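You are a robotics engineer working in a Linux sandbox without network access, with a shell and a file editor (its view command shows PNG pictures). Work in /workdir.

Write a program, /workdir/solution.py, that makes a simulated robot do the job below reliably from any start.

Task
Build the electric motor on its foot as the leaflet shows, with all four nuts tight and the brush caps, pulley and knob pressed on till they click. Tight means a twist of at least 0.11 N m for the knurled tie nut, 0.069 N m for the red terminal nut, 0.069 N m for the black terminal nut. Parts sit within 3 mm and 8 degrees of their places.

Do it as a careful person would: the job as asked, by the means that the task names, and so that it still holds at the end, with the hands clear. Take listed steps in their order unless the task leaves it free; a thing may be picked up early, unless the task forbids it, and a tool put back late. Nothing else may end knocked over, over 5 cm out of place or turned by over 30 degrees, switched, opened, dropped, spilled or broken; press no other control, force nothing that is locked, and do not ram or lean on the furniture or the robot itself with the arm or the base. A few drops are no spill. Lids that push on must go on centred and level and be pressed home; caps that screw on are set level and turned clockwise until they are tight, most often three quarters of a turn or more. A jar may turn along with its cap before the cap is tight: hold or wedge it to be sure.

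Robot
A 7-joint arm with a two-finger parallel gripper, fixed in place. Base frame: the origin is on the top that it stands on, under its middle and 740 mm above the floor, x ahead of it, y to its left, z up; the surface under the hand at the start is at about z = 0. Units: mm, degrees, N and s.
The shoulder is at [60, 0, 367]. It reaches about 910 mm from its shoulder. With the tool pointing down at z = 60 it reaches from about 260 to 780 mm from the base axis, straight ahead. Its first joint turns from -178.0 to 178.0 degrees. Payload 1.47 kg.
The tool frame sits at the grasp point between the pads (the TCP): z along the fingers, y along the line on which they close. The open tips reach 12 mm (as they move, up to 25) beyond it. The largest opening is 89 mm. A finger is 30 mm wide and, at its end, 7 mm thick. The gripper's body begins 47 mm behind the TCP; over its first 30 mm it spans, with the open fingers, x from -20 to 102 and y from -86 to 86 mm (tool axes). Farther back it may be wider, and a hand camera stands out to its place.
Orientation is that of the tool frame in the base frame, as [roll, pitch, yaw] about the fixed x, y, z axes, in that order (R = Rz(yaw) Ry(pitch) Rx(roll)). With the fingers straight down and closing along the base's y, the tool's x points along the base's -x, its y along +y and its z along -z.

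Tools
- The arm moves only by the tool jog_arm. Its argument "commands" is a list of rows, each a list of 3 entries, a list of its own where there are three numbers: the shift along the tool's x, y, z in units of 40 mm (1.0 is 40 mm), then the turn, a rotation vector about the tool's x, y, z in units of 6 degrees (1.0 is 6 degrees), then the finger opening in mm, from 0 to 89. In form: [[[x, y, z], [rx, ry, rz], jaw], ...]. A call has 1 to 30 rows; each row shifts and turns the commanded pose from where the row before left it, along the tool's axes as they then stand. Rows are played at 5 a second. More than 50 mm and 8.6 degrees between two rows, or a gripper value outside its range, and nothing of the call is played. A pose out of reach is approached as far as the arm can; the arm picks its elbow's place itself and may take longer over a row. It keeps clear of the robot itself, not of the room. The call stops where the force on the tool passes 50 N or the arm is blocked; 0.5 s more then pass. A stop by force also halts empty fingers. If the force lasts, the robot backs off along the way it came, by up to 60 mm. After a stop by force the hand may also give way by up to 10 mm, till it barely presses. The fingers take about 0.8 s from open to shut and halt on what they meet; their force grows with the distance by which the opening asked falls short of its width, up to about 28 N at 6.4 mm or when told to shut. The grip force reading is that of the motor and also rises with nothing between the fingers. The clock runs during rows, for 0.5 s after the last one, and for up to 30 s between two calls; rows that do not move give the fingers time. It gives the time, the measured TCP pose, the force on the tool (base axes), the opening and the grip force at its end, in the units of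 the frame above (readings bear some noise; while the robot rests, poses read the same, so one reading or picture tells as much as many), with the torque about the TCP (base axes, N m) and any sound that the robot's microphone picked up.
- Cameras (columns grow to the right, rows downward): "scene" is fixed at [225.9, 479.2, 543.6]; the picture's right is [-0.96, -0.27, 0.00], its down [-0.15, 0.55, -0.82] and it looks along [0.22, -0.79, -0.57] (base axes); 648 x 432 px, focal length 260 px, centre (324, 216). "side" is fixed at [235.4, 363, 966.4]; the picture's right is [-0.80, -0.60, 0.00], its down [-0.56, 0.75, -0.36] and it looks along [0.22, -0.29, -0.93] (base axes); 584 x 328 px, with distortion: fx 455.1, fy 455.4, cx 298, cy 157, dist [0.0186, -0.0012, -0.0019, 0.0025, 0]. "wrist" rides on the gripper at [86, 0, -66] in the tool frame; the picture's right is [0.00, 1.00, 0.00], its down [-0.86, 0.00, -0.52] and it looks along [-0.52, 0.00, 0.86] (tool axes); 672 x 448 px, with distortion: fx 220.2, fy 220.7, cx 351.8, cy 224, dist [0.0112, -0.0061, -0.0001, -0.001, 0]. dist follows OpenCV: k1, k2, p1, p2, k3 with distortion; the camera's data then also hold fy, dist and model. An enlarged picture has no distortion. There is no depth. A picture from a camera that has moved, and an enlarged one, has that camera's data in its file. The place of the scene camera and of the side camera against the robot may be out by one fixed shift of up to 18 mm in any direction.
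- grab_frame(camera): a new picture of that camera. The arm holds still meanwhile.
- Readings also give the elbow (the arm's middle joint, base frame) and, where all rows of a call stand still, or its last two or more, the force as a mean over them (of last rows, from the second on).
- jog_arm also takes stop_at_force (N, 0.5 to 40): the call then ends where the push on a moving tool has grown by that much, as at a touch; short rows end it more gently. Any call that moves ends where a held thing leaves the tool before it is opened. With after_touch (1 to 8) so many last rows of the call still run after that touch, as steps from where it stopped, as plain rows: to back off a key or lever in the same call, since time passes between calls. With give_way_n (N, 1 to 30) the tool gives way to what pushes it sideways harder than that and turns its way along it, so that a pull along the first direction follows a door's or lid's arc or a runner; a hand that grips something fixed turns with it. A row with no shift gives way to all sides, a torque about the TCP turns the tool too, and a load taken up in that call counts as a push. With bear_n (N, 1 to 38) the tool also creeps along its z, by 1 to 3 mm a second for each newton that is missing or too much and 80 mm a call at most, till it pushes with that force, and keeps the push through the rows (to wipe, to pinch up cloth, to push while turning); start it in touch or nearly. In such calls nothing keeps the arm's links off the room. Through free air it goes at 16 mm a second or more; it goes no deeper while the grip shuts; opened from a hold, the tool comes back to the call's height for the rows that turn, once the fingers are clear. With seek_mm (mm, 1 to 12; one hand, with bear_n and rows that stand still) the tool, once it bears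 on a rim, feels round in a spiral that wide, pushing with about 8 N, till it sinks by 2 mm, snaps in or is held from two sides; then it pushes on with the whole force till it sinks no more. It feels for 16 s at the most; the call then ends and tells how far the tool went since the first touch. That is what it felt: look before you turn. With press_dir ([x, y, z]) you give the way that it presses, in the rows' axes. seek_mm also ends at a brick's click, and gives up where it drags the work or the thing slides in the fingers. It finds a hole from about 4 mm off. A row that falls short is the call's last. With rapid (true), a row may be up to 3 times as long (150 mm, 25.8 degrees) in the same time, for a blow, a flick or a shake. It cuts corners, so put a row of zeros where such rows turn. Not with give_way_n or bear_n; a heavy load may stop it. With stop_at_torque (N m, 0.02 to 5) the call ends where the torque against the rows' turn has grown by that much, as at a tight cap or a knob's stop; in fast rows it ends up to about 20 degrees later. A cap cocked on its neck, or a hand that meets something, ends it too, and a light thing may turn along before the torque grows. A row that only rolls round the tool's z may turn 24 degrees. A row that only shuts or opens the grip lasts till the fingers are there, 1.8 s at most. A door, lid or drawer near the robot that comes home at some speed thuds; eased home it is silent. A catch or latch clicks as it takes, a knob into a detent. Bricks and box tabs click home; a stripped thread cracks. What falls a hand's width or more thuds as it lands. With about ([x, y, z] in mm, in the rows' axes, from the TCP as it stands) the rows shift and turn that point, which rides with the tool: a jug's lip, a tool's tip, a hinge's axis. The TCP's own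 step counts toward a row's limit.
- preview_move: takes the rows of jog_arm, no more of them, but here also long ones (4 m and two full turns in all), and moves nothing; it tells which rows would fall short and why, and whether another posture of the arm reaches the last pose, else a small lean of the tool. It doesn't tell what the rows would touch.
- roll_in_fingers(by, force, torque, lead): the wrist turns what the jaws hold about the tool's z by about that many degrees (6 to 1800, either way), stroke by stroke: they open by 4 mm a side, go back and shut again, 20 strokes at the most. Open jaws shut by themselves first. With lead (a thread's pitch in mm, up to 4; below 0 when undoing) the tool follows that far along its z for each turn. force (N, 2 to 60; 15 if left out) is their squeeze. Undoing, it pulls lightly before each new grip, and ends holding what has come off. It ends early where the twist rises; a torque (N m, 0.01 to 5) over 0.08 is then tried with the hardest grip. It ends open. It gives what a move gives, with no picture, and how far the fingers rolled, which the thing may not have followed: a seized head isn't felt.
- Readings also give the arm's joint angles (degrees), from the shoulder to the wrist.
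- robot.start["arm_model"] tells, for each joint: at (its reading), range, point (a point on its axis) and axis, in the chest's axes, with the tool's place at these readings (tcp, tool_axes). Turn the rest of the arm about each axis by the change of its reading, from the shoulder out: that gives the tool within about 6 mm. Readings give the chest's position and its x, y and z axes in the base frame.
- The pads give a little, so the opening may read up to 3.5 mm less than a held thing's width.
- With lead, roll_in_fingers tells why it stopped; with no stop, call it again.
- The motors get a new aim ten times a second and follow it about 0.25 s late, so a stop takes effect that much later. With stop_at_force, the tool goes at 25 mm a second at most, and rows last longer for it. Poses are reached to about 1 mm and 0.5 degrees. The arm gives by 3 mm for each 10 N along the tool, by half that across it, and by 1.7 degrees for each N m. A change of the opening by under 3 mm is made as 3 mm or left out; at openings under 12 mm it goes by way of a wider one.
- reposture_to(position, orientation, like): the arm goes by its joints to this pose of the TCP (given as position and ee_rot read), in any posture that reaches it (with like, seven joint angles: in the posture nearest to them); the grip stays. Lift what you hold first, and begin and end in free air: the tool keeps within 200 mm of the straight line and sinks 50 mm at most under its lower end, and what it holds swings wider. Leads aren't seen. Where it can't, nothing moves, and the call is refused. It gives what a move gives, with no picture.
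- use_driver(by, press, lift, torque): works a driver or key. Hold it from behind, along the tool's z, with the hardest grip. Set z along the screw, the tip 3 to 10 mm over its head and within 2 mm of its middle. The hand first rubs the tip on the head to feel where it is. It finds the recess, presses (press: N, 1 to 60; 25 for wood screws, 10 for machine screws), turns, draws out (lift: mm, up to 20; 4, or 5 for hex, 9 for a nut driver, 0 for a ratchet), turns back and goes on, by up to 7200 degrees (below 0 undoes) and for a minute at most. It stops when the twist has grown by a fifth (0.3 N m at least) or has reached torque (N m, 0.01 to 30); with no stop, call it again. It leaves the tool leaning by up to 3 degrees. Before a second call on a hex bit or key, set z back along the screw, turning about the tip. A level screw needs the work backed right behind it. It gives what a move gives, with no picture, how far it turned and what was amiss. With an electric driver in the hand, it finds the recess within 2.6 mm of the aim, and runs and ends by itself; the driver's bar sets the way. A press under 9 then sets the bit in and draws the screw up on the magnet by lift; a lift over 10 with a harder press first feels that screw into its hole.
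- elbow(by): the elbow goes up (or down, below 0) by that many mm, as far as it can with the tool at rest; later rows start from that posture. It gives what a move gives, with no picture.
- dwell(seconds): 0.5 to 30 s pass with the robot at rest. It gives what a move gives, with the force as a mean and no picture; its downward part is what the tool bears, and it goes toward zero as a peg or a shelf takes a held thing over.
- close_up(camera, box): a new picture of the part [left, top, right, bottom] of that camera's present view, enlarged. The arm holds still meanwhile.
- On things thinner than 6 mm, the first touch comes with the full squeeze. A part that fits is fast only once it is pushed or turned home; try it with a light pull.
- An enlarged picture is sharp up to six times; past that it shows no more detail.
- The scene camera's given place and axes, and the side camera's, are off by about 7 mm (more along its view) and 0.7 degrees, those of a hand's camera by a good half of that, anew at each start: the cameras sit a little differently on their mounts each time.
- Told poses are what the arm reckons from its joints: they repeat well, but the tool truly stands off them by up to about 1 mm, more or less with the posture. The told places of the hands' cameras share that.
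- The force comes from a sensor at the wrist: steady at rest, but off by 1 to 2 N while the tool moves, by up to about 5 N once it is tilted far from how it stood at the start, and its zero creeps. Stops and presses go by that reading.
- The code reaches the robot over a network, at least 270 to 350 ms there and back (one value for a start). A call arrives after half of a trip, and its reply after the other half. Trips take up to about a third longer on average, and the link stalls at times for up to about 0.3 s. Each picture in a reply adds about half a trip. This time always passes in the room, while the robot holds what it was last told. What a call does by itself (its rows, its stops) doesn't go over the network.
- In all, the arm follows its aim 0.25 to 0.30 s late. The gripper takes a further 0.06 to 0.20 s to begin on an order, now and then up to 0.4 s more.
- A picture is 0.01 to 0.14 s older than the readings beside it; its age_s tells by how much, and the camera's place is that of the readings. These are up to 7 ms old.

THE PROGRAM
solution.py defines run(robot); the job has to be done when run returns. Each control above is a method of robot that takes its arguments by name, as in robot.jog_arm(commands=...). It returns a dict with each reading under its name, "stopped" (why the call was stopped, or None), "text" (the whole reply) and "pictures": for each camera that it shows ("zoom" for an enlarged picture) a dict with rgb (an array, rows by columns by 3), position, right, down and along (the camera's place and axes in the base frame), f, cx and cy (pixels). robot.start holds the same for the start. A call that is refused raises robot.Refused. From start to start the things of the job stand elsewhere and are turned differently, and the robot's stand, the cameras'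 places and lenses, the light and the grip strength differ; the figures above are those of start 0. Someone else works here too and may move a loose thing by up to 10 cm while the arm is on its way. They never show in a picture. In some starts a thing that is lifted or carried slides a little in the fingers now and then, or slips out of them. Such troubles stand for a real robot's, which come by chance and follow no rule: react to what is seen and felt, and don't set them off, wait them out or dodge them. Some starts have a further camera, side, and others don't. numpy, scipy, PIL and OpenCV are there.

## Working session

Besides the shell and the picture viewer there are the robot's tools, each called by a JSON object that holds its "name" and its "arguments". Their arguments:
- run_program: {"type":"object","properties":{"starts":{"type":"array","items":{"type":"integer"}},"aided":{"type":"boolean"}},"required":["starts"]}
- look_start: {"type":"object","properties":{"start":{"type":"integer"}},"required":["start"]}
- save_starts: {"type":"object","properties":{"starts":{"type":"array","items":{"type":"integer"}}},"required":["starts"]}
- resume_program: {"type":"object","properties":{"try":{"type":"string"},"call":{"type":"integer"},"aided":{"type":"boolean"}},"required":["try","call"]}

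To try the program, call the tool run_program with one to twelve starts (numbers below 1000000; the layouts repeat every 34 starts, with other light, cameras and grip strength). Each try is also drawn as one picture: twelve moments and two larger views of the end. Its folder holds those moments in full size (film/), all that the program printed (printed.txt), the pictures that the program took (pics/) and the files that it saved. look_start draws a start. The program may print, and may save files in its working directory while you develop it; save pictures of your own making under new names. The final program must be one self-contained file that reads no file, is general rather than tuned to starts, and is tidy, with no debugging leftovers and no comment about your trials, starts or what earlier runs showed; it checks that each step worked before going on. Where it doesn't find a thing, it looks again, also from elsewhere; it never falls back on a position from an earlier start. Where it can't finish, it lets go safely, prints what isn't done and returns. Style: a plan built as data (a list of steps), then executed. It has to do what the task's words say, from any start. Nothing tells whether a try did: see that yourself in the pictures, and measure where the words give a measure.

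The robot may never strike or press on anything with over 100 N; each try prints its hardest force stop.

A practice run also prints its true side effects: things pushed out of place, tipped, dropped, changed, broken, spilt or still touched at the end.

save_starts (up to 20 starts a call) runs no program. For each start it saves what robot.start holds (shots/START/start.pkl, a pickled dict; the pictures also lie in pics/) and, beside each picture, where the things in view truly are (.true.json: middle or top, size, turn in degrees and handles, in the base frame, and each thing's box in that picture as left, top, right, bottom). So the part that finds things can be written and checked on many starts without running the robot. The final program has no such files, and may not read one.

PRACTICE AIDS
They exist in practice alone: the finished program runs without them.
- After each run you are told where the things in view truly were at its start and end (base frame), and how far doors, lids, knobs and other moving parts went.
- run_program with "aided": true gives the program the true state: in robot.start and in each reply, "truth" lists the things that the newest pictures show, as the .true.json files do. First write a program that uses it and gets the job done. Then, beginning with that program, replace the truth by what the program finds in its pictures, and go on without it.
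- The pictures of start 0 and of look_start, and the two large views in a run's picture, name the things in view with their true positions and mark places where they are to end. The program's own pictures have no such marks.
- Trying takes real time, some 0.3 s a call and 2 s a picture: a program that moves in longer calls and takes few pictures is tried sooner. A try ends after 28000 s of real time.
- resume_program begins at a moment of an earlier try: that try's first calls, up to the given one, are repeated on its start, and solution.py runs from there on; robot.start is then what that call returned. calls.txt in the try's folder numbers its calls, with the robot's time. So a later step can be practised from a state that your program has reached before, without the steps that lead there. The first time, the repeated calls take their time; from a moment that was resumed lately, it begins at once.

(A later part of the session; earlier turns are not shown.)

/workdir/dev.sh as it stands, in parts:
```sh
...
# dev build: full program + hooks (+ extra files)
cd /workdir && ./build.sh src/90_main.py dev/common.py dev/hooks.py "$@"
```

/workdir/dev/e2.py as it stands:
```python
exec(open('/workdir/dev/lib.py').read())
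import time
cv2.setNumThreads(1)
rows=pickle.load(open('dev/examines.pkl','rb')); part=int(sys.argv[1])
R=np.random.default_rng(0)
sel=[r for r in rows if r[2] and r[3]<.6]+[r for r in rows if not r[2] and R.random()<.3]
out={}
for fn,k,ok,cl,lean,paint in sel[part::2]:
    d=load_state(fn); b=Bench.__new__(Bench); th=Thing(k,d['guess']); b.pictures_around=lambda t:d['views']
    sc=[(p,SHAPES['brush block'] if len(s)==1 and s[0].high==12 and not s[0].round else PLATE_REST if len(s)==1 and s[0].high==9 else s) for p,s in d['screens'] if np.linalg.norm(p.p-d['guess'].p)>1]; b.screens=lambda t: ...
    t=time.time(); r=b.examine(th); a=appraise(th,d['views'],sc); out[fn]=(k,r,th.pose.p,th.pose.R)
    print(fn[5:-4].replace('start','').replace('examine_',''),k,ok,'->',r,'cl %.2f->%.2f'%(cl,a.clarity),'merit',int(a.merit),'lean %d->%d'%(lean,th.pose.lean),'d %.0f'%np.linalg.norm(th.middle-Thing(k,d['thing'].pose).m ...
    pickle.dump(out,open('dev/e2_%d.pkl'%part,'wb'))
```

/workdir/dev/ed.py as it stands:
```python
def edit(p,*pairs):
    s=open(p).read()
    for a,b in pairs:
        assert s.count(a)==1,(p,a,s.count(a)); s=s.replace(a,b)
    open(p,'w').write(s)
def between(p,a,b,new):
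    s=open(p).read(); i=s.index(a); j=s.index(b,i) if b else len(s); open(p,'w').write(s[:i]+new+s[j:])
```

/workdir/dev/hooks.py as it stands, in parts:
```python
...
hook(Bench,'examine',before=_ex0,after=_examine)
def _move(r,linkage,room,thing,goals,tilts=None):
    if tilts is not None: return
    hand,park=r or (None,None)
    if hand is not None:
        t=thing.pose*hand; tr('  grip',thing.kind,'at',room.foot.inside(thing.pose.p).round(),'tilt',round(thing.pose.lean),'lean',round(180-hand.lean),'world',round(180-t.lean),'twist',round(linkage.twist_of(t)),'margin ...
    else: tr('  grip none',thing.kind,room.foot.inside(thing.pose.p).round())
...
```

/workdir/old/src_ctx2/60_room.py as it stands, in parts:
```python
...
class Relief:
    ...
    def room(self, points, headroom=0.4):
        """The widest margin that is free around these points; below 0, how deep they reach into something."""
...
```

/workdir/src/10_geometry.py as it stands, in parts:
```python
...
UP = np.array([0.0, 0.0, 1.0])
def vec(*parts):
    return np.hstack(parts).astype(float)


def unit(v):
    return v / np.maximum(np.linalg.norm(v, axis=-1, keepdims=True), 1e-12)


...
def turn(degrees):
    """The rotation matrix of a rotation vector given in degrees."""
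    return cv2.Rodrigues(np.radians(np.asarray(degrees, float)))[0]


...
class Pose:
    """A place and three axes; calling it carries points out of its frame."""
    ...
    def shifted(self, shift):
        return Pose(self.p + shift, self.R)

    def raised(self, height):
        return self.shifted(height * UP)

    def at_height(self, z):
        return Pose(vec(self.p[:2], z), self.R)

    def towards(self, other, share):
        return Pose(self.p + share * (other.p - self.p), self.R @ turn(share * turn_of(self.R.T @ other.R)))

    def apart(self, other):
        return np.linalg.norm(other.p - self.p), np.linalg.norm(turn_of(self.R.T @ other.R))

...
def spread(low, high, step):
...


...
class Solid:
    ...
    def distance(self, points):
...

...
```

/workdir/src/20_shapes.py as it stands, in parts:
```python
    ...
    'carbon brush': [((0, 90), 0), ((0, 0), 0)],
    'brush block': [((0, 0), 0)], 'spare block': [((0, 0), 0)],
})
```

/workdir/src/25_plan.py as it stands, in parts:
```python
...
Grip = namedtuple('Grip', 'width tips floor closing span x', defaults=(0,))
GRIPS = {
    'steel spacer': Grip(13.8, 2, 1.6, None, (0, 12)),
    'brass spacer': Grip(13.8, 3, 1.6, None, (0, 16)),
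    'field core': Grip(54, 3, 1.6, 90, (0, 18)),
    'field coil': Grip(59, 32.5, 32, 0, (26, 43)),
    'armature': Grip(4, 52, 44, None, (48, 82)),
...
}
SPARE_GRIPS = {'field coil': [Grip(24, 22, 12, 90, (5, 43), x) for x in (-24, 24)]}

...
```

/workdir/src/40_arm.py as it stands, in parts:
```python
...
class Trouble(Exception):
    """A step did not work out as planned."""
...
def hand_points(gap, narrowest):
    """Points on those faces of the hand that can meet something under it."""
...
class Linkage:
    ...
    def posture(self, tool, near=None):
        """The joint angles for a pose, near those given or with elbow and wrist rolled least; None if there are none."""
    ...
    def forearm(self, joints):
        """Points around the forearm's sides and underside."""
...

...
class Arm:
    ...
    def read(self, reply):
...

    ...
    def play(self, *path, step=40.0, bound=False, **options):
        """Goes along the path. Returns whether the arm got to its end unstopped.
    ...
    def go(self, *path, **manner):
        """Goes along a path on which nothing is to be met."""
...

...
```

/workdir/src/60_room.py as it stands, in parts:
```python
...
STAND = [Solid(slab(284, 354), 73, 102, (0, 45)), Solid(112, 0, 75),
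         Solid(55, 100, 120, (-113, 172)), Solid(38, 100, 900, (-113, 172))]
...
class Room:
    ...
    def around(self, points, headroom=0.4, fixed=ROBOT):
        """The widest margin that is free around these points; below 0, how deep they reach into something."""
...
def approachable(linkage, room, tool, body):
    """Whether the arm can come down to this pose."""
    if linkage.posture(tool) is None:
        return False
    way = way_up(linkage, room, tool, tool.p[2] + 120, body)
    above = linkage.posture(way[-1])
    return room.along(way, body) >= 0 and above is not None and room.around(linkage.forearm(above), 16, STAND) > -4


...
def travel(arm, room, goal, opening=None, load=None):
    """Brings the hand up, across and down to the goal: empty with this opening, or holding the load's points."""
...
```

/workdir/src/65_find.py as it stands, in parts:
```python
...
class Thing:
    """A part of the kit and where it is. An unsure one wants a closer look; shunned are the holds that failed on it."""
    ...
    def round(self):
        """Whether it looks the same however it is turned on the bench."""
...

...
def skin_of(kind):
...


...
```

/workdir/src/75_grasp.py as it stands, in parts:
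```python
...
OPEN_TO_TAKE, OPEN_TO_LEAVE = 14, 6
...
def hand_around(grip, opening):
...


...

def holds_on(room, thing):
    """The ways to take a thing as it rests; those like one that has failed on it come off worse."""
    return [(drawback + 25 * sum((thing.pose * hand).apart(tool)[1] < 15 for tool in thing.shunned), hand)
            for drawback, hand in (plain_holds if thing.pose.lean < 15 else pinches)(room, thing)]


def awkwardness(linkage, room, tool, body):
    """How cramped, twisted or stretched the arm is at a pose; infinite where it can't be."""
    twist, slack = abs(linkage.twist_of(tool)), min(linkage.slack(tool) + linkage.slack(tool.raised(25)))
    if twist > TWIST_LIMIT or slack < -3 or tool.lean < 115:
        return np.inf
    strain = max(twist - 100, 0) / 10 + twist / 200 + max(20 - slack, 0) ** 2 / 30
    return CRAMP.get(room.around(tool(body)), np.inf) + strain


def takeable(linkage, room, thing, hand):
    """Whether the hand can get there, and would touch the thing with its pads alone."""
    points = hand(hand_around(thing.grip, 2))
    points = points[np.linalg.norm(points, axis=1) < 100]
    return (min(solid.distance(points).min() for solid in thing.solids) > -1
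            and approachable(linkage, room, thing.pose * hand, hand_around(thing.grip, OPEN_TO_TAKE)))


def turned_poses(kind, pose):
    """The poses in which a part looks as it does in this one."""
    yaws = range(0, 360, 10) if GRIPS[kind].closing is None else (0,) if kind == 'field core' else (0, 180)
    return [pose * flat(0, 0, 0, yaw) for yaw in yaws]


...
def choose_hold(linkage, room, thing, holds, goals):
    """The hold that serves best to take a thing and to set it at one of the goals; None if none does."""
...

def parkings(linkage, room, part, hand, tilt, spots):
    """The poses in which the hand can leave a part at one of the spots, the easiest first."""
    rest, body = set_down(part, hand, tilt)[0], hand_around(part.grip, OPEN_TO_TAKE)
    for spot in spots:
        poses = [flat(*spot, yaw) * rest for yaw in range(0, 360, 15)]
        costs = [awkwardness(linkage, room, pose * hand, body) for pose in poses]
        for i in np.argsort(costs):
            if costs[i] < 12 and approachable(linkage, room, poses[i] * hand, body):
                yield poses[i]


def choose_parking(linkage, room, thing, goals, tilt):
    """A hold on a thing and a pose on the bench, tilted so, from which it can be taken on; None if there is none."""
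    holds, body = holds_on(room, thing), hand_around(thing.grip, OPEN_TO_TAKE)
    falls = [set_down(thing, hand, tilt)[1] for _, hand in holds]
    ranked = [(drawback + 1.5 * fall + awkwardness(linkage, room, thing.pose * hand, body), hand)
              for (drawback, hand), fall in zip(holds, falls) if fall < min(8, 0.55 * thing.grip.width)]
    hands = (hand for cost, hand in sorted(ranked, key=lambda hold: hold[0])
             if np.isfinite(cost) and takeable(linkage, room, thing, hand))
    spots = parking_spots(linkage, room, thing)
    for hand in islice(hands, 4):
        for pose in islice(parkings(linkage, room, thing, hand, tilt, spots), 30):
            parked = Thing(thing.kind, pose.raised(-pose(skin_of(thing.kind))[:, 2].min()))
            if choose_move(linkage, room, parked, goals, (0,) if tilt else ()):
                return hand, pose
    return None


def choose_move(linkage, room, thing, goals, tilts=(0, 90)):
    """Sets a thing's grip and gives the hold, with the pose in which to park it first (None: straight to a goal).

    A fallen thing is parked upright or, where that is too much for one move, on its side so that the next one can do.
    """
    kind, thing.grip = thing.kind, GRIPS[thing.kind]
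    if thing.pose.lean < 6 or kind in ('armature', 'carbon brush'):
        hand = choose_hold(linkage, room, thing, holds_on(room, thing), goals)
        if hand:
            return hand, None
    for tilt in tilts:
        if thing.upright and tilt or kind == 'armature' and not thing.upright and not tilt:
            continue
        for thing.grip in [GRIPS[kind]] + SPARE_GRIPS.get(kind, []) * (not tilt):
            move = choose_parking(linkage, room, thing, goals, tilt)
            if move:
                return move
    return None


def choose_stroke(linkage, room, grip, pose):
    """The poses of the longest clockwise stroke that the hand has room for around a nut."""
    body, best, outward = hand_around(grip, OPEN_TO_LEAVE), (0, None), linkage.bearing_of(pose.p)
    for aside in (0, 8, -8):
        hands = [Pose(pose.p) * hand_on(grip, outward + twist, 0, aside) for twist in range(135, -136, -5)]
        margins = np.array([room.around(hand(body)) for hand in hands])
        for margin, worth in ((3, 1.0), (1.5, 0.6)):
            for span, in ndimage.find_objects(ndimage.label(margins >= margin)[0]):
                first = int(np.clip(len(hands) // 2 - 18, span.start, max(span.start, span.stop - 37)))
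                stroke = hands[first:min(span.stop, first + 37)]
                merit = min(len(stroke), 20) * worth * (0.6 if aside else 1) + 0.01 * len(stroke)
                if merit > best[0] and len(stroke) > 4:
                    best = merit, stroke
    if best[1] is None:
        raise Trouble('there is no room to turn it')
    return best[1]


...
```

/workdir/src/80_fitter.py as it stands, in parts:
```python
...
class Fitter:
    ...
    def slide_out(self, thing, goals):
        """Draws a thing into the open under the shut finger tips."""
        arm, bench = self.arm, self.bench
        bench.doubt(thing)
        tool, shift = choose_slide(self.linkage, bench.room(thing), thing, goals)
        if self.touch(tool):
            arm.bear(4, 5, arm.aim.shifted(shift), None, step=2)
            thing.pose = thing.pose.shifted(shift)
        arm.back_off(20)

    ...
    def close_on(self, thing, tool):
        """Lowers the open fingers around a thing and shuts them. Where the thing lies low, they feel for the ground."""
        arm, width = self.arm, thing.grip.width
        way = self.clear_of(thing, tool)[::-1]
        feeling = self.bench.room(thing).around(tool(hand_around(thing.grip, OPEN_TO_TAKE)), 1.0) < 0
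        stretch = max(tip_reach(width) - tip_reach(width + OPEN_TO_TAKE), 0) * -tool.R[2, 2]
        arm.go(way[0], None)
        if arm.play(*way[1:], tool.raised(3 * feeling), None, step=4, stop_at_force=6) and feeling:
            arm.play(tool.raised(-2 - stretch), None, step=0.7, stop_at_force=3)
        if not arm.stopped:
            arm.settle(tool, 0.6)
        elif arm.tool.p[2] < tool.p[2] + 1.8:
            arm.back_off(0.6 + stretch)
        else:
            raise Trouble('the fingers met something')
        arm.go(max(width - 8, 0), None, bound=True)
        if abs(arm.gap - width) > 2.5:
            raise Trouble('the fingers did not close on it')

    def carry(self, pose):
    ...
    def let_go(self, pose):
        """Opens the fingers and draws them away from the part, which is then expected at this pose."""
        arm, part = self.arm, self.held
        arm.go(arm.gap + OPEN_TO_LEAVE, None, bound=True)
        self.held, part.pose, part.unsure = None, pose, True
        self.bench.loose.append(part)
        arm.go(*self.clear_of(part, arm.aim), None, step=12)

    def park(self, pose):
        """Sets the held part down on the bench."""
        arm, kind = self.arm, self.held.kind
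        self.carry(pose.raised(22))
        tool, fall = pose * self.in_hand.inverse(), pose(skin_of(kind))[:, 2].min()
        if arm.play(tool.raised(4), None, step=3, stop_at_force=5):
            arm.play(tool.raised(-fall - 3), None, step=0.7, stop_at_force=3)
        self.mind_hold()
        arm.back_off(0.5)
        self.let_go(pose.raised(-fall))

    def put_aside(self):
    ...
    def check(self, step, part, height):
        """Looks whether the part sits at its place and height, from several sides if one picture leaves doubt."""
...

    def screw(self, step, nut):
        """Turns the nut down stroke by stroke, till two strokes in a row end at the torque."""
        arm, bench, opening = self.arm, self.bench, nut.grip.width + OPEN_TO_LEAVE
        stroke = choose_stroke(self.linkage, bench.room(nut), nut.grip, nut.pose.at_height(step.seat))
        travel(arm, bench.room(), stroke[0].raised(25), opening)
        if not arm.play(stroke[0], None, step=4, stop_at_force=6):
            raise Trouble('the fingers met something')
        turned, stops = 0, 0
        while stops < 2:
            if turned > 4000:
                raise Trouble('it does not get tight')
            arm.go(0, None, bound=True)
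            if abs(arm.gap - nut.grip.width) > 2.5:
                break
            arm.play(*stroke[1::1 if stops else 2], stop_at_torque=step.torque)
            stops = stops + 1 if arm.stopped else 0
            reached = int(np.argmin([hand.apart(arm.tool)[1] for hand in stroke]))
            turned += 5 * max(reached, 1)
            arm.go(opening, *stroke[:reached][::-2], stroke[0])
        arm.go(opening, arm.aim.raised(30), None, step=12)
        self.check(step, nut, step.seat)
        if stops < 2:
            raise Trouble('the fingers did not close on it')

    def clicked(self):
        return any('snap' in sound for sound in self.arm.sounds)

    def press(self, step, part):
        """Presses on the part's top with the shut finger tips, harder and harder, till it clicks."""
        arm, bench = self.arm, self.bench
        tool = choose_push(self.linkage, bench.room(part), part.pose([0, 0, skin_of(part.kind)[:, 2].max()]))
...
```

```bash
cd /workdir; python3 - <<'E'
import json,glob
for f in sorted(glob.glob('shots/0/pics/*.true.json')):
    for t in json.load(open(f))['things']:
        if 'wheel' in t['name']: print(t)
E
cat > /tmp/e.py <<'E'
exec(open('/workdir/dev/ed.py').read())
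edit('src/20_shapes.py',("SPARE_GRIPS = {'field coil': [Grip(24, 22, 12, 90, (5, 43), x) for x in (-24, 24)]}",
"""SPARE_GRIPS = {'field coil': [Grip(24, 22, 12, 90, (5, 43), x) for x in (-24, 24)],
               'switch wheel': [Grip(33.5, 1.6, 1.6, None, (0, 2.5))]}
# Flat parts can't be left on their side; let go at this slant, they tip on to their underside.
SLANTS = {'switch wheel': 66, 'brush plate': 66}"""),
("'brush block': [((0, 0), 0)], 'spare block'","'switch wheel': [((0, 0), 0), ((0, 137), 0), ((0, 180), 0)],\n    'brush block': [((0, 0), 0)], 'spare block'"))
edit('src/60_room.py',('''    if linkage.posture(tool) is None:
        return False
''','''    low = linkage.posture(tool)
    if low is None or room.around(linkage.forearm(low), 0, STAND) < -4:
        return False
'''))
p='src/75_grasp.py'
between(p,'def holds_on(room, thing):','def awkwardness','''def holds_on(room, thing):
    """The ways to take a thing as it rests. Those like one that has failed on it come off worse, and twice is enough."""
    holds = (plain_holds if thing.pose.lean < 15 else pinches)(room, thing)
    failures = [sum((thing.pose * hand).apart(tool)[1] < 15 for tool in thing.shunned) for _, hand in holds]
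    return [(drawback + 25 * count, hand) for (drawback, hand), count in zip(holds, failures) if count < 2]


''')
between(p,'def takeable(','def turned_poses','''def takeable(linkage, room, thing, hand):
    """Whether the hand can get there, and would touch the thing with its pads alone."""
    opened = hand(hand_points(*[round(thing.grip.width + OPEN_TO_TAKE)] * 2))
    points = np.vstack([hand(hand_around(thing.grip, 2))] + [opened + rise * thing.pose.R[2] for rise in (5, 10)])
    points = points[np.linalg.norm(points, axis=1) < 100]
    return (min(solid.distance(points).min() for solid in thing.solids) > -1
            and approachable(linkage, room, thing.pose * hand, hand_around(thing.grip, OPEN_TO_TAKE)))


''')
edit(p,('''def parkings(linkage''','''def come_to_rest(kind, pose):
    """Where a part ends that is let go just over the bench."""
    skin = pose(skin_of(kind))
    lowest = skin[skin[:, 2].argmin()]
    tipping = turn(pose.lean * (pose.lean < 80) * unit(np.cross(pose.R[:, 2], UP)))
    return Pose(vec(lowest[:2], 0) + tipping @ (pose.p - lowest), tipping @ pose.R)


def parkings(linkage'''),
('''            parked = Thing(thing.kind, pose.raised(-pose(skin_of(thing.kind))[:, 2].min()))
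            if choose_move(linkage, room, parked, goals, (0,) if tilt else ()):
''','''            parked = Thing(thing.kind, come_to_rest(thing.kind, pose))
            if choose_move(linkage, room, parked, goals, 0 if parked.upright else 1):
'''))
between(p,'def choose_move(','def choose_stroke','''def choose_move(linkage, room, thing, goals, detours=2):
    """Sets a thing's grip and gives the hold, with the pose in which to park it first (None: straight to a goal).

    A fallen thing is parked upright or, where that is too much for one move, on its side so that the next one can do.
    """
    kind, thing.grip = thing.kind, GRIPS[thing.kind]
    if thing.pose.lean < 6 or kind in ('armature', 'carbon brush'):
        hand = choose_hold(linkage, room, thing, holds_on(room, thing), goals)
        if hand:
            return hand, None
    for tilt in (0, SLANTS.get(kind, 90))[:detours]:
        if thing.upright and tilt or kind == 'armature' and not thing.upright and not tilt:
            continue
        for thing.grip in [GRIPS[kind]] + SPARE_GRIPS.get(kind, []) * (tilt < 90):
            move = choose_parking(linkage, room, thing, goals, tilt)
            if move:
                return move
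    return None


''')
p='src/80_fitter.py'
edit(p,("        self.let_go(pose.raised(-fall))\n","        self.let_go(come_to_rest(kind, pose))\n"),
("        self.held, part.pose, part.unsure = None, pose, True\n","        self.held, part.pose, part.unsure, part.shunned = None, pose, True, []\n"),
("            thing.pose = thing.pose.shifted(shift)\n","            thing.pose, thing.shunned = thing.pose.shifted(shift), []\n"),
('''            raise Trouble('the fingers met something')
        arm.go(max(width - 8, 0), None, bound=True)
''','''            raise Trouble('the fingers met something')
        if tool.apart(arm.tool)[0] > 6:
            raise Trouble('the hand does not get to it')
        arm.go(max(width - 8, 0), None, bound=True)
'''))
between(p,'    def screw(self, step, nut):','    def clicked','''    def screw(self, step, nut):
        arm, bench, opening = self.arm, self.bench, nut.grip.width + OPEN_TO_LEAVE
        stroke = choose_stroke(self.linkage, bench.room(nut), nut.grip, nut.pose.at_height(step.seat))
        travel(arm, bench.room(), stroke[0].raised(25), opening)
        if not arm.play(stroke[0], None, step=4, stop_at_force=6):
            raise Trouble('the fingers met something')
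        tight = self.tighten(nut.grip.width, stroke, step.torque)
        arm.go(opening, arm.aim.raised(30), None, step=12)
        self.check(step, nut, step.seat)
        if not tight:
            raise Trouble('it does not get tight')

    def tighten(self, width, stroke, torque):
        """Turns a nut down till two strokes in a row end at the torque, firms it up slowly and tries it once more."""
        arm, creep = self.arm, [stroke[0].towards(stroke[4], share) for share in spread(0.06, 1, 0.06)]
        stages = [(stroke[1::2], torque), (stroke[1:], torque), *[(creep, 1.35 * torque)] * 2, (stroke[1:], torque)]
        turned, stage = 0, 0
        while stage < len(stages) and turned < 4000:
            arm.go(0, None, bound=True)
            if abs(arm.gap - width) > 2.5:
                break
            path, limit = stages[stage]
            arm.play(*path, stop_at_torque=limit)
            stage = stage + 1 if arm.stopped or path is creep else 0
            reached = int(np.argmin([hand.apart(arm.tool)[1] for hand in stroke]))
            turned += 5 * max(reached, 1)
            arm.go(width + OPEN_TO_LEAVE, *stroke[:reached][::-2], stroke[0])
        return stage == len(stages)

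''')
edit('dev/hooks.py',("def _move(r,linkage,room,thing,goals,tilts=None):","def _move(r,linkage,room,thing,goals,tilts=None):"+""))
E
python3 /tmp/e.py; cat dev/g4.py; cat /tmp/e2_?.txt | wc -l
```

```text
{'name': 'copper switch wheel', 'centre': [635.0, 82.0, 6.0], 'size': [33.0, 33.0, 12.0], 'yaw': 75.0, 'tilt': 0, 'foot_top_z': [0.0, 12.0], 'box': [205, 272, 219, 282]}
{'name': 'copper switch wheel', 'centre': [635.0, 82.0, 6.0], 'size': [33.0, 33.0, 12.0], 'yaw': 75.0, 'tilt': 0, 'foot_top_z': [0.0, 12.0], 'box': [223, 116, 237, 129]}
{'name': 'copper switch wheel', 'centre': [635.0, 82.0, 6.0], 'size': [33.0, 33.0, 12.0], 'yaw': 75.0, 'tilt': 0, 'foot_top_z': [0.0, 12.0], 'box': [443, 231, 459, 244]}
exec(open('/workdir/dev/lib.py').read())
run='039_start156'; f=load_state(f'runs/{run}/state_5.pkl')['f']; b=f.bench; L=f.linkage; step=PLAN[5]
th=load_state(f'runs/{run}/examine_051.pkl')['thing']; b.loose=[t for t in b.loose if t.kind!=th.kind]+[th]
hand,park=choose_move(L,b.room(th),th,f.goals(step)); b.loose.remove(th); room=b.room()
start=(th.pose*hand).raised(12); goal=(park*hand).raised(22); body=np.vstack([hand_points(60,59),hand.inverse()(skin_of(th.kind))])
import re
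l=[x for x in open(f'runs/{run}/calls_full.txt').read().split('\n#') if x.startswith('418 ')][0]
J=np.array(eval(re.search(r'joint angles: (\[.*?\])',l).group(1))); print(J, L.posture(start), L.twist_of(start), L.twist_of(goal), start.p, goal.p, start.lean, goal.lean)
for h in spread(60,370,40):
    up=[start]+way_up(L,room,start,h,body); down=way_up(L,room,goal,h,body)[::-1]+[goal]
    a,c=L.posture(up[-1],J),L.posture(down[0]); 
    print(round(h),a,c, None if a is None or c is None else [(round(float(room.around(L.place(j)[0](body),16))),round(float(room.around(L.forearm(j),16,STAND)))) for j in postures_between(a,c)])
36Traceback (most recent call last):
  File "/tmp/e.py", line 2, in <module>
    edit('src/20_shapes.py',("SPARE_GRIPS = {'field coil': [Grip(24, 22, 12, 90, (5, 43), x) for x in (-24, 24)]}",
    ~~~~^^^^^^^^^^^^^^^^^^^^^^^^^^^^^^^^^^^^^^^^^^^^^^^^^^^^^^^^^^^^^^^^^^^^^^^^^^^^^^^^^^^^^^^^^^^^^^^^^^^^^^^^^^^
    """SPARE_GRIPS = {'field coil': [Grip(24, 22, 12, 90, (5, 43), x) for x in (-24, 24)],
    ^^^^^^^^^^^^^^^^^^^^^^^^^^^^^^^^^^^^^^^^^^^^^^^^^^^^^^^^^^^^^^^^^^^^^^^^^^^^^^^^^^^^^^
    ...<2 lines>...
    SLANTS = {'switch wheel': 66, 'brush plate': 66}"""),
    ^^^^^^^^^^^^^^^^^^^^^^^^^^^^^^^^^^^^^^^^^^^^^^^^^^^^^
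    ("'brush block': [((0, 0), 0)], 'spare block'","'switch wheel': [((0, 0), 0), ((0, 137), 0), ((0, 180), 0)],\n    'brush block': [((0, 0), 0)], 'spare block'"))
    ^^^^^^^^^^^^^^^^^^^^^^^^^^^^^^^^^^^^^^^^^^^^^^^^^^^^^^^^^^^^^^^^^^^^^^^^^^^^^^^^^^^^^^^^^^^^^^^^^^^^^^^^^^^^^^^^^^^^^^^^^^^^^^^^^^^^^^^^^^^^^^^^^^^^^^^^^^^^^^^^
  File "<string>", line 4, in edit
AssertionError: ('src/20_shapes.py', "SPARE_GRIPS = {'field coil': [Grip(24, 22, 12, 90, (5, 43), x) for x in (-24, 24)]}", 0)
```

```bash
cd /workdir && grep -n "SPARE_GRIPS\|^RESTS\|^GRIPS\|PLATE_REST" src/* && cat /tmp/e.py && wc -l src/*
```

```text
src/20_shapes.py:53:PLATE_REST = [Solid(slab(64, 10), 0, 4)] + [Solid(slab(10, 40), 0, 9, (x, 0)) for x in (-37, 37)]
src/20_shapes.py:67:RESTS = {kind: [((0, 0), 0), ((0, 90), 0), ((0, 180), 0)] for kind in SHAPES}
src/20_shapes.py:68:RESTS.update({
src/25_plan.py:5:GRIPS = {
src/25_plan.py:21:SPARE_GRIPS = {'field coil': [Grip(24, 22, 12, 90, (5, 43), x) for x in (-24, 24)]}
src/70_survey.py:139:        rests = [(gone.pose.at_height(0), PLATE_REST) for gone in self.taken
src/75_grasp.py:189:        for thing.grip in [GRIPS[kind]] + SPARE_GRIPS.get(kind, []) * (not tilt):
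exec(open('/workdir/dev/ed.py').read())
edit('src/20_shapes.py',("SPARE_GRIPS = {'field coil': [Grip(24, 22, 12, 90, (5, 43), x) for x in (-24, 24)]}",
"""SPARE_GRIPS = {'field coil': [Grip(24, 22, 12, 90, (5, 43), x) for x in (-24, 24)],
               'switch wheel': [Grip(33.5, 1.6, 1.6, None, (0, 2.5))]}
# Flat parts can't be left on their side; let go at this slant, they tip on to their underside.
SLANTS = {'switch wheel': 66, 'brush plate': 66}"""),
("'brush block': [((0, 0), 0)], 'spare block'","'switch wheel': [((0, 0), 0), ((0, 137), 0), ((0, 180), 0)],\n    'brush block': [((0, 0), 0)], 'spare block'"))
edit('src/60_room.py',('''    if linkage.posture(tool) is None:
        return False
''','''    low = linkage.posture(tool)
    if low is None or room.around(linkage.forearm(low), 0, STAND) < -4:
        return False
'''))
p='src/75_grasp.py'
between(p,'def holds_on(room, thing):','def awkwardness','''def holds_on(room, thing):
    """The ways to take a thing as it rests. Those like one that has failed on it come off worse, and twice is enough."""
    holds = (plain_holds if thing.pose.lean < 15 else pinches)(room, thing)
    failures = [sum((thing.pose * hand).apart(tool)[1] < 15 for tool in thing.shunned) for _, hand in holds]
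    return [(drawback + 25 * count, hand) for (drawback, hand), count in zip(holds, failures) if count < 2]


''')
between(p,'def takeable(','def turned_poses','''def takeable(linkage, room, thing, hand):
    """Whether the hand can get there, and would touch the thing with its pads alone."""
    opened = hand(hand_points(*[round(thing.grip.width + OPEN_TO_TAKE)] * 2))
    points = np.vstack([hand(hand_around(thing.grip, 2))] + [opened + rise * thing.pose.R[2] for rise in (5, 10)])
    points = points[np.linalg.norm(points, axis=1) < 100]
    return (min(solid.distance(points).min() for solid in thing.solids) > -1
            and approachable(linkage, room, thing.pose * hand, hand_around(thing.grip, OPEN_TO_TAKE)))


''')
edit(p,('''def parkings(linkage''','''def come_to_rest(kind, pose):
    """Where a part ends that is let go just over the bench."""
    skin = pose(skin_of(kind))
    lowest = skin[skin[:, 2].argmin()]
    tipping = turn(pose.lean * (pose.lean < 80) * unit(np.cross(pose.R[:, 2], UP)))
    return Pose(vec(lowest[:2], 0) + tipping @ (pose.p - lowest), tipping @ pose.R)


def parkings(linkage'''),
('''            parked = Thing(thing.kind, pose.raised(-pose(skin_of(thing.kind))[:, 2].min()))
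            if choose_move(linkage, room, parked, goals, (0,) if tilt else ()):
''','''            parked = Thing(thing.kind, come_to_rest(thing.kind, pose))
            if choose_move(linkage, room, parked, goals, 0 if parked.upright else 1):
'''))
between(p,'def choose_move(','def choose_stroke','''def choose_move(linkage, room, thing, goals, detours=2):
    """Sets a thing's grip and gives the hold, with the pose in which to park it first (None: straight to a goal).

    A fallen thing is parked upright or, where that is too much for one move, on its side so that the next one can do.
    """
    kind, thing.grip = thing.kind, GRIPS[thing.kind]
    if thing.pose.lean < 6 or kind in ('armature', 'carbon brush'):
        hand = choose_hold(linkage, room, thing, holds_on(room, thing), goals)
        if hand:
            return hand, None
    for tilt in (0, SLANTS.get(kind, 90))[:detours]:
        if thing.upright and tilt or kind == 'armature' and not thing.upright and not tilt:
            continue
        for thing.grip in [GRIPS[kind]] + SPARE_GRIPS.get(kind, []) * (tilt < 90):
            move = choose_parking(linkage, room, thing, goals, tilt)
            if move:
                return move
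    return None


''')
p='src/80_fitter.py'
edit(p,("        self.let_go(pose.raised(-fall))\n","        self.let_go(come_to_rest(kind, pose))\n"),
("        self.held, part.pose, part.unsure = None, pose, True\n","        self.held, part.pose, part.unsure, part.shunned = None, pose, True, []\n"),
("            thing.pose = thing.pose.shifted(shift)\n","            thing.pose, thing.shunned = thing.pose.shifted(shift), []\n"),
('''            raise Trouble('the fingers met something')
        arm.go(max(width - 8, 0), None, bound=True)
''','''            raise Trouble('the fingers met something')
        if tool.apart(arm.tool)[0] > 6:
            raise Trouble('the hand does not get to it')
        arm.go(max(width - 8, 0), None, bound=True)
'''))
between(p,'    def screw(self, step, nut):','    def clicked','''    def screw(self, step, nut):
        arm, bench, opening = self.arm, self.bench, nut.grip.width + OPEN_TO_LEAVE
        stroke = choose_stroke(self.linkage, bench.room(nut), nut.grip, nut.pose.at_height(step.seat))
        travel(arm, bench.room(), stroke[0].raised(25), opening)
        if not arm.play(stroke[0], None, step=4, stop_at_force=6):
            raise Trouble('the fingers met something')
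        tight = self.tighten(nut.grip.width, stroke, step.torque)
        arm.go(opening, arm.aim.raised(30), None, step=12)
        self.check(step, nut, step.seat)
        if not tight:
            raise Trouble('it does not get tight')

    def tighten(self, width, stroke, torque):
        """Turns a nut down till two strokes in a row end at the torque, firms it up slowly and tries it once more."""
        arm, creep = self.arm, [stroke[0].towards(stroke[4], share) for share in spread(0.06, 1, 0.06)]
        stages = [(stroke[1::2], torque), (stroke[1:], torque), *[(creep, 1.35 * torque)] * 2, (stroke[1:], torque)]
        turned, stage = 0, 0
        while stage < len(stages) and turned < 4000:
            arm.go(0, None, bound=True)
            if abs(arm.gap - width) > 2.5:
                break
            path, limit = stages[stage]
            arm.play(*path, stop_at_torque=limit)
            stage = stage + 1 if arm.stopped or path is creep else 0
            reached = int(np.argmin([hand.apart(arm.tool)[1] for hand in stroke]))
            turned += 5 * max(reached, 1)
            arm.go(width + OPEN_TO_LEAVE, *stroke[:reached][::-2], stroke[0])
        return stage == len(stages)

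''')
edit('dev/hooks.py',("def _move(r,linkage,room,thing,goals,tilts=None):","def _move(r,linkage,room,thing,goals,tilts=None):"+""))
    11 src/00_head.py
   227 src/10_geometry.py
    75 src/20_shapes.py
    48 src/25_plan.py
   162 src/30_view.py
   214 src/40_arm.py
    39 src/45_eye.py
   103 src/50_foot.py
   117 src/60_room.py
   263 src/65_find.py
   265 src/70_survey.py
   252 src/75_grasp.py
   296 src/80_fitter.py
    12 src/90_main.py
  2084 total
```

```bash
cd /workdir && cat /tmp/e2_0.txt /tmp/e2_1.txt | head -120; ps aux | grep e2.py | head
```

```text
031_68/087 switch knob True -> True cl 0.58->0.58 merit 391 lean 0->0 d 0 paint 0.69 [-108. -197.    8.] 1s
032_81/059 carbon brush True -> False cl 0.42->0.00 merit -749 lean 90->90 d 2 paint 0.00 [-58. -65.  17.] 9s
032_81/080 carbon brush True -> False cl 0.45->0.02 merit -824 lean 90->90 d 7 paint 0.02 [ -4. -71.  16.] 10s
032_81/098 carbon brush True -> False cl 0.55->0.00 merit -652 lean 90->90 d 7 paint 0.00 [-48. -77.   3.] 11s
033_88/009 steel spacer True -> False cl 0.34->0.25 merit -278 lean 90->90 d 1 paint 0.77 [-86.   6.   7.] 8s
033_90/087 switch wheel True -> True cl 0.54->0.54 merit 163 lean 0->0 d 0 paint 0.65 [ 48. -52.  19.] 14s
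034_97/077 carbon brush True -> True cl 0.56->0.56 merit 560 lean 90->89 d 0 paint 0.66 [-165.   81.    3.] 3s
039_156/070 armature True -> True cl 0.58->0.58 merit 313 lean 90->90 d 0 paint 0.80 [-61. 112.  18.] 1s
039_98/098 switch knob True -> True cl 0.53->0.53 merit 299 lean 90->90 d 0 paint 0.66 [  -0. -141.    8.] 8s
040_138/220 switch wheel True -> True cl 0.45->0.53 merit 152 lean 180->179 d 0 paint 0.75 [131. -72.  10.] 11s
040_138/266 switch wheel True -> True cl 0.43->0.52 merit 145 lean 180->179 d 0 paint 0.75 [   9. -135.   10.] 11s
040_138/295 switch wheel True -> True cl 0.44->0.52 merit 144 lean 180->180 d 0 paint 0.70 [   5. -140.   10.] 12s
040_138/314 switch wheel True -> True cl 0.43->0.51 merit 138 lean 180->180 d 0 paint 0.74 [   3. -139.   10.] 11s
040_138/322 switch wheel True -> True cl 0.43->0.51 merit 139 lean 177->179 d 0 paint 0.76 [   3. -139.   10.] 11s
040_141/008 steel spacer True -> True cl 0.56->0.55 merit 679 lean 90->89 d 0 paint 0.70 [-103.   38.    7.] 5s
040_141/143 carbon brush True -> False cl 0.45->0.10 merit -311 lean 79->0 d 10 paint 0.00 [-1. 13. 73.] 7s
040_144/129 armature True -> False cl 0.44->0.00 merit -1000 lean 78->90 d 8 paint 0.39 [22. 38. 18.] 13s
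040_147/012 steel spacer True -> True cl 0.58->0.58 merit 719 lean 90->90 d 0 paint 0.76 [-176.   16.    7.] 1s
040_147/024 steel spacer True -> True cl 0.54->0.53 merit 518 lean 90->90 d 0 paint 0.90 [-340.  159.    7.] 4s
040_147/062 brass spacer True -> True cl 0.54->0.54 merit 686 lean 90->90 d 0 paint 0.80 [-341.  161.    7.] 0s
040_150/052 steel spacer True -> True cl 0.58->0.58 merit 648 lean 90->90 d 0 paint 0.88 [-240.  140.    7.] 1s
040_150/280 red nut True -> True cl 0.46->0.52 merit 100 lean 76->6 d 10 paint 0.43 [-11. -52.  28.] 9s
040_153/043 brass spacer True -> True cl 0.43->0.43 merit 258 lean 76->76 d 0 paint 0.20 [-6. 10. 50.] 6s
040_160/064 carbon brush True -> True cl 0.58->0.58 merit 369 lean 83->83 d 0 paint 0.44 [ 51. -26.  16.] 4s
040_160/070 carbon brush True -> True cl 0.59->0.59 merit 375 lean 82->82 d 0 paint 0.37 [ 51. -26.  16.] 4s
040_160/076 carbon brush True -> True cl 0.58->0.58 merit 370 lean 82->82 d 0 paint 0.38 [ 51. -26.  17.] 4s
040_160/085 carbon brush True -> True cl 0.58->0.58 merit 360 lean 82->82 d 0 paint 0.39 [ 51. -26.  16.] 4s
040_160/091 carbon brush True -> True cl 0.58->0.58 merit 369 lean 82->82 d 0 paint 0.46 [ 51. -26.  16.] 5s
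040_163/165 armature True -> False cl 0.52->0.00 merit -1000 lean 84->90 d 6 paint 0.55 [14. 41. 18.] 14s
032_78/056 carbon brush False -> False cl 0.15->0.00 merit -778 lean 90->90 d 0 paint 0.00 [ 38. -34.  17.] 9s
032_81/050 carbon brush True -> False cl 0.47->0.00 merit -572 lean 165->0 d 11 paint 0.00 [-50.  17.  57.] 8s
032_81/065 carbon brush True -> False cl 0.55->0.03 merit -625 lean 90->90 d 5 paint 0.02 [80. 21.  3.] 12s
032_81/086 carbon brush True -> False cl 0.27->0.06 merit -575 lean 90->90 d 5 paint 0.05 [80. 21.  3.] 11s
033_85/083 switch wheel True -> True cl 0.57->0.56 merit 250 lean 0->0 d 0 paint 0.37 [ 289. -132.    2.] 2s
033_88/018 steel spacer True -> True cl 0.54->0.53 merit 604 lean 90->90 d 0 paint 0.93 [-174.  155.    7.] 5s
034_91/084 switch wheel True -> True cl 0.58->0.57 merit 267 lean 0->0 d 0 paint 0.52 [ 149. -106.    2.] 2s
039_130/023 brass spacer True -> True cl 0.58->0.58 merit 420 lean 0->0 d 0 paint 0.61 [43.  0. 52.] 1s
039_98/092 switch knob True -> True cl 0.54->0.54 merit 319 lean 90->90 d 0 paint 0.64 [-153.  -98.    8.] 6s
040_138/045 steel spacer True -> False cl 0.44->0.13 merit -206 lean 90->90 d 6 paint 0.34 [-234.  -15.    7.] 4s
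040_138/224 switch wheel True -> True cl 0.44->0.52 merit 146 lean 173->179 d 1 paint 0.75 [132. -72.  10.] 11s
040_138/270 switch wheel True -> True cl 0.43->0.53 merit 151 lean 168->180 d 1 paint 0.74 [   9. -137.   10.] 11s
040_138/299 switch wheel True -> True cl 0.43->0.51 merit 142 lean 176->179 d 1 paint 0.73 [   7. -144.   10.] 11s
040_138/318 switch wheel True -> True cl 0.42->0.52 merit 142 lean 173->179 d 1 paint 0.73 [   3. -139.   10.] 12s
040_141/005 steel spacer True -> True cl 0.54->0.52 merit 560 lean 90->89 d 0 paint 0.78 [-96.  52.   7.] 5s
040_141/074 steel spacer True -> True cl 0.49->0.49 merit 450 lean 90->90 d 0 paint 0.88 [ 59. 119.   7.] 5s
040_144/093 armature True -> True cl 0.57->0.63 merit 330 lean 93->93 d 25 paint 0.67 [ 7. -3. 52.] 11s
040_144/150 armature True -> False cl 0.42->0.00 merit -1000 lean 84->90 d 4 paint 0.59 [17. 37. 18.] 12s
040_147/018 steel spacer True -> True cl 0.44->0.43 merit 265 lean 90->90 d 0 paint 0.92 [-338.  160.    7.] 4s
040_147/030 steel spacer True -> True cl 0.59->0.59 merit 743 lean 0->0 d 0 paint 0.85 [-340.  160.    6.] 0s
040_147/066 brass spacer True -> True cl 0.58->0.58 merit 830 lean 90->90 d 0 paint 0.86 [-341.  160.    7.] 0s
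040_150/271 red nut True -> True cl 0.46->0.46 merit 86 lean 77->95 d 14 paint 0.54 [-15. -46.  21.] 9s
040_150/289 red nut True -> False cl 0.43->0.00 merit -1000 lean 90->90 d 9 paint 0.39 [-12. -43.  23.] 11s
040_160/061 carbon brush True -> True cl 0.59->0.59 merit 378 lean 83->83 d 0 paint 0.43 [ 51. -26.  16.] 4s
040_160/067 carbon brush True -> True cl 0.58->0.58 merit 358 lean 81->81 d 0 paint 0.43 [ 51. -26.  16.] 4s
040_160/073 carbon brush True -> True cl 0.57->0.57 merit 334 lean 81->81 d 0 paint 0.43 [ 51. -26.  16.] 4s
040_160/079 carbon brush True -> True cl 0.59->0.59 merit 368 lean 81->81 d 0 paint 0.50 [ 51. -26.  16.] 4s
040_160/088 carbon brush True -> True cl 0.57->0.57 merit 349 lean 81->81 d 0 paint 0.46 [ 51. -26.  16.] 4s
040_163/123 armature True -> False cl 0.43->0.00 merit -1000 lean 77->90 d 5 paint 0.68 [21. 51. 32.] 13s
032_78/053 carbon brush False -> False cl 0.12->0.00 merit -697 lean 0->0 d 0 paint 0.01 [206. -62.  13.] 6s
032_78/059 carbon brush False -> False cl 0.13->0.00 merit -768 lean 0->0 d 0 paint 0.00 [202. -94.  13.] 6s
032_81/083 carbon brush False -> False cl 0.26->0.00 merit -475 lean 90->90 d 0 paint 0.00 [ -7. -65.  14.] 9s
033_88/015 steel spacer False -> True cl 0.11->0.52 merit 581 lean 90->90 d 4 paint 0.94 [-174.  155.    7.] 5s
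agent    10609  0.0  0.0   4320  2660 ?        S    14:46   0:00 grep e2.py
```

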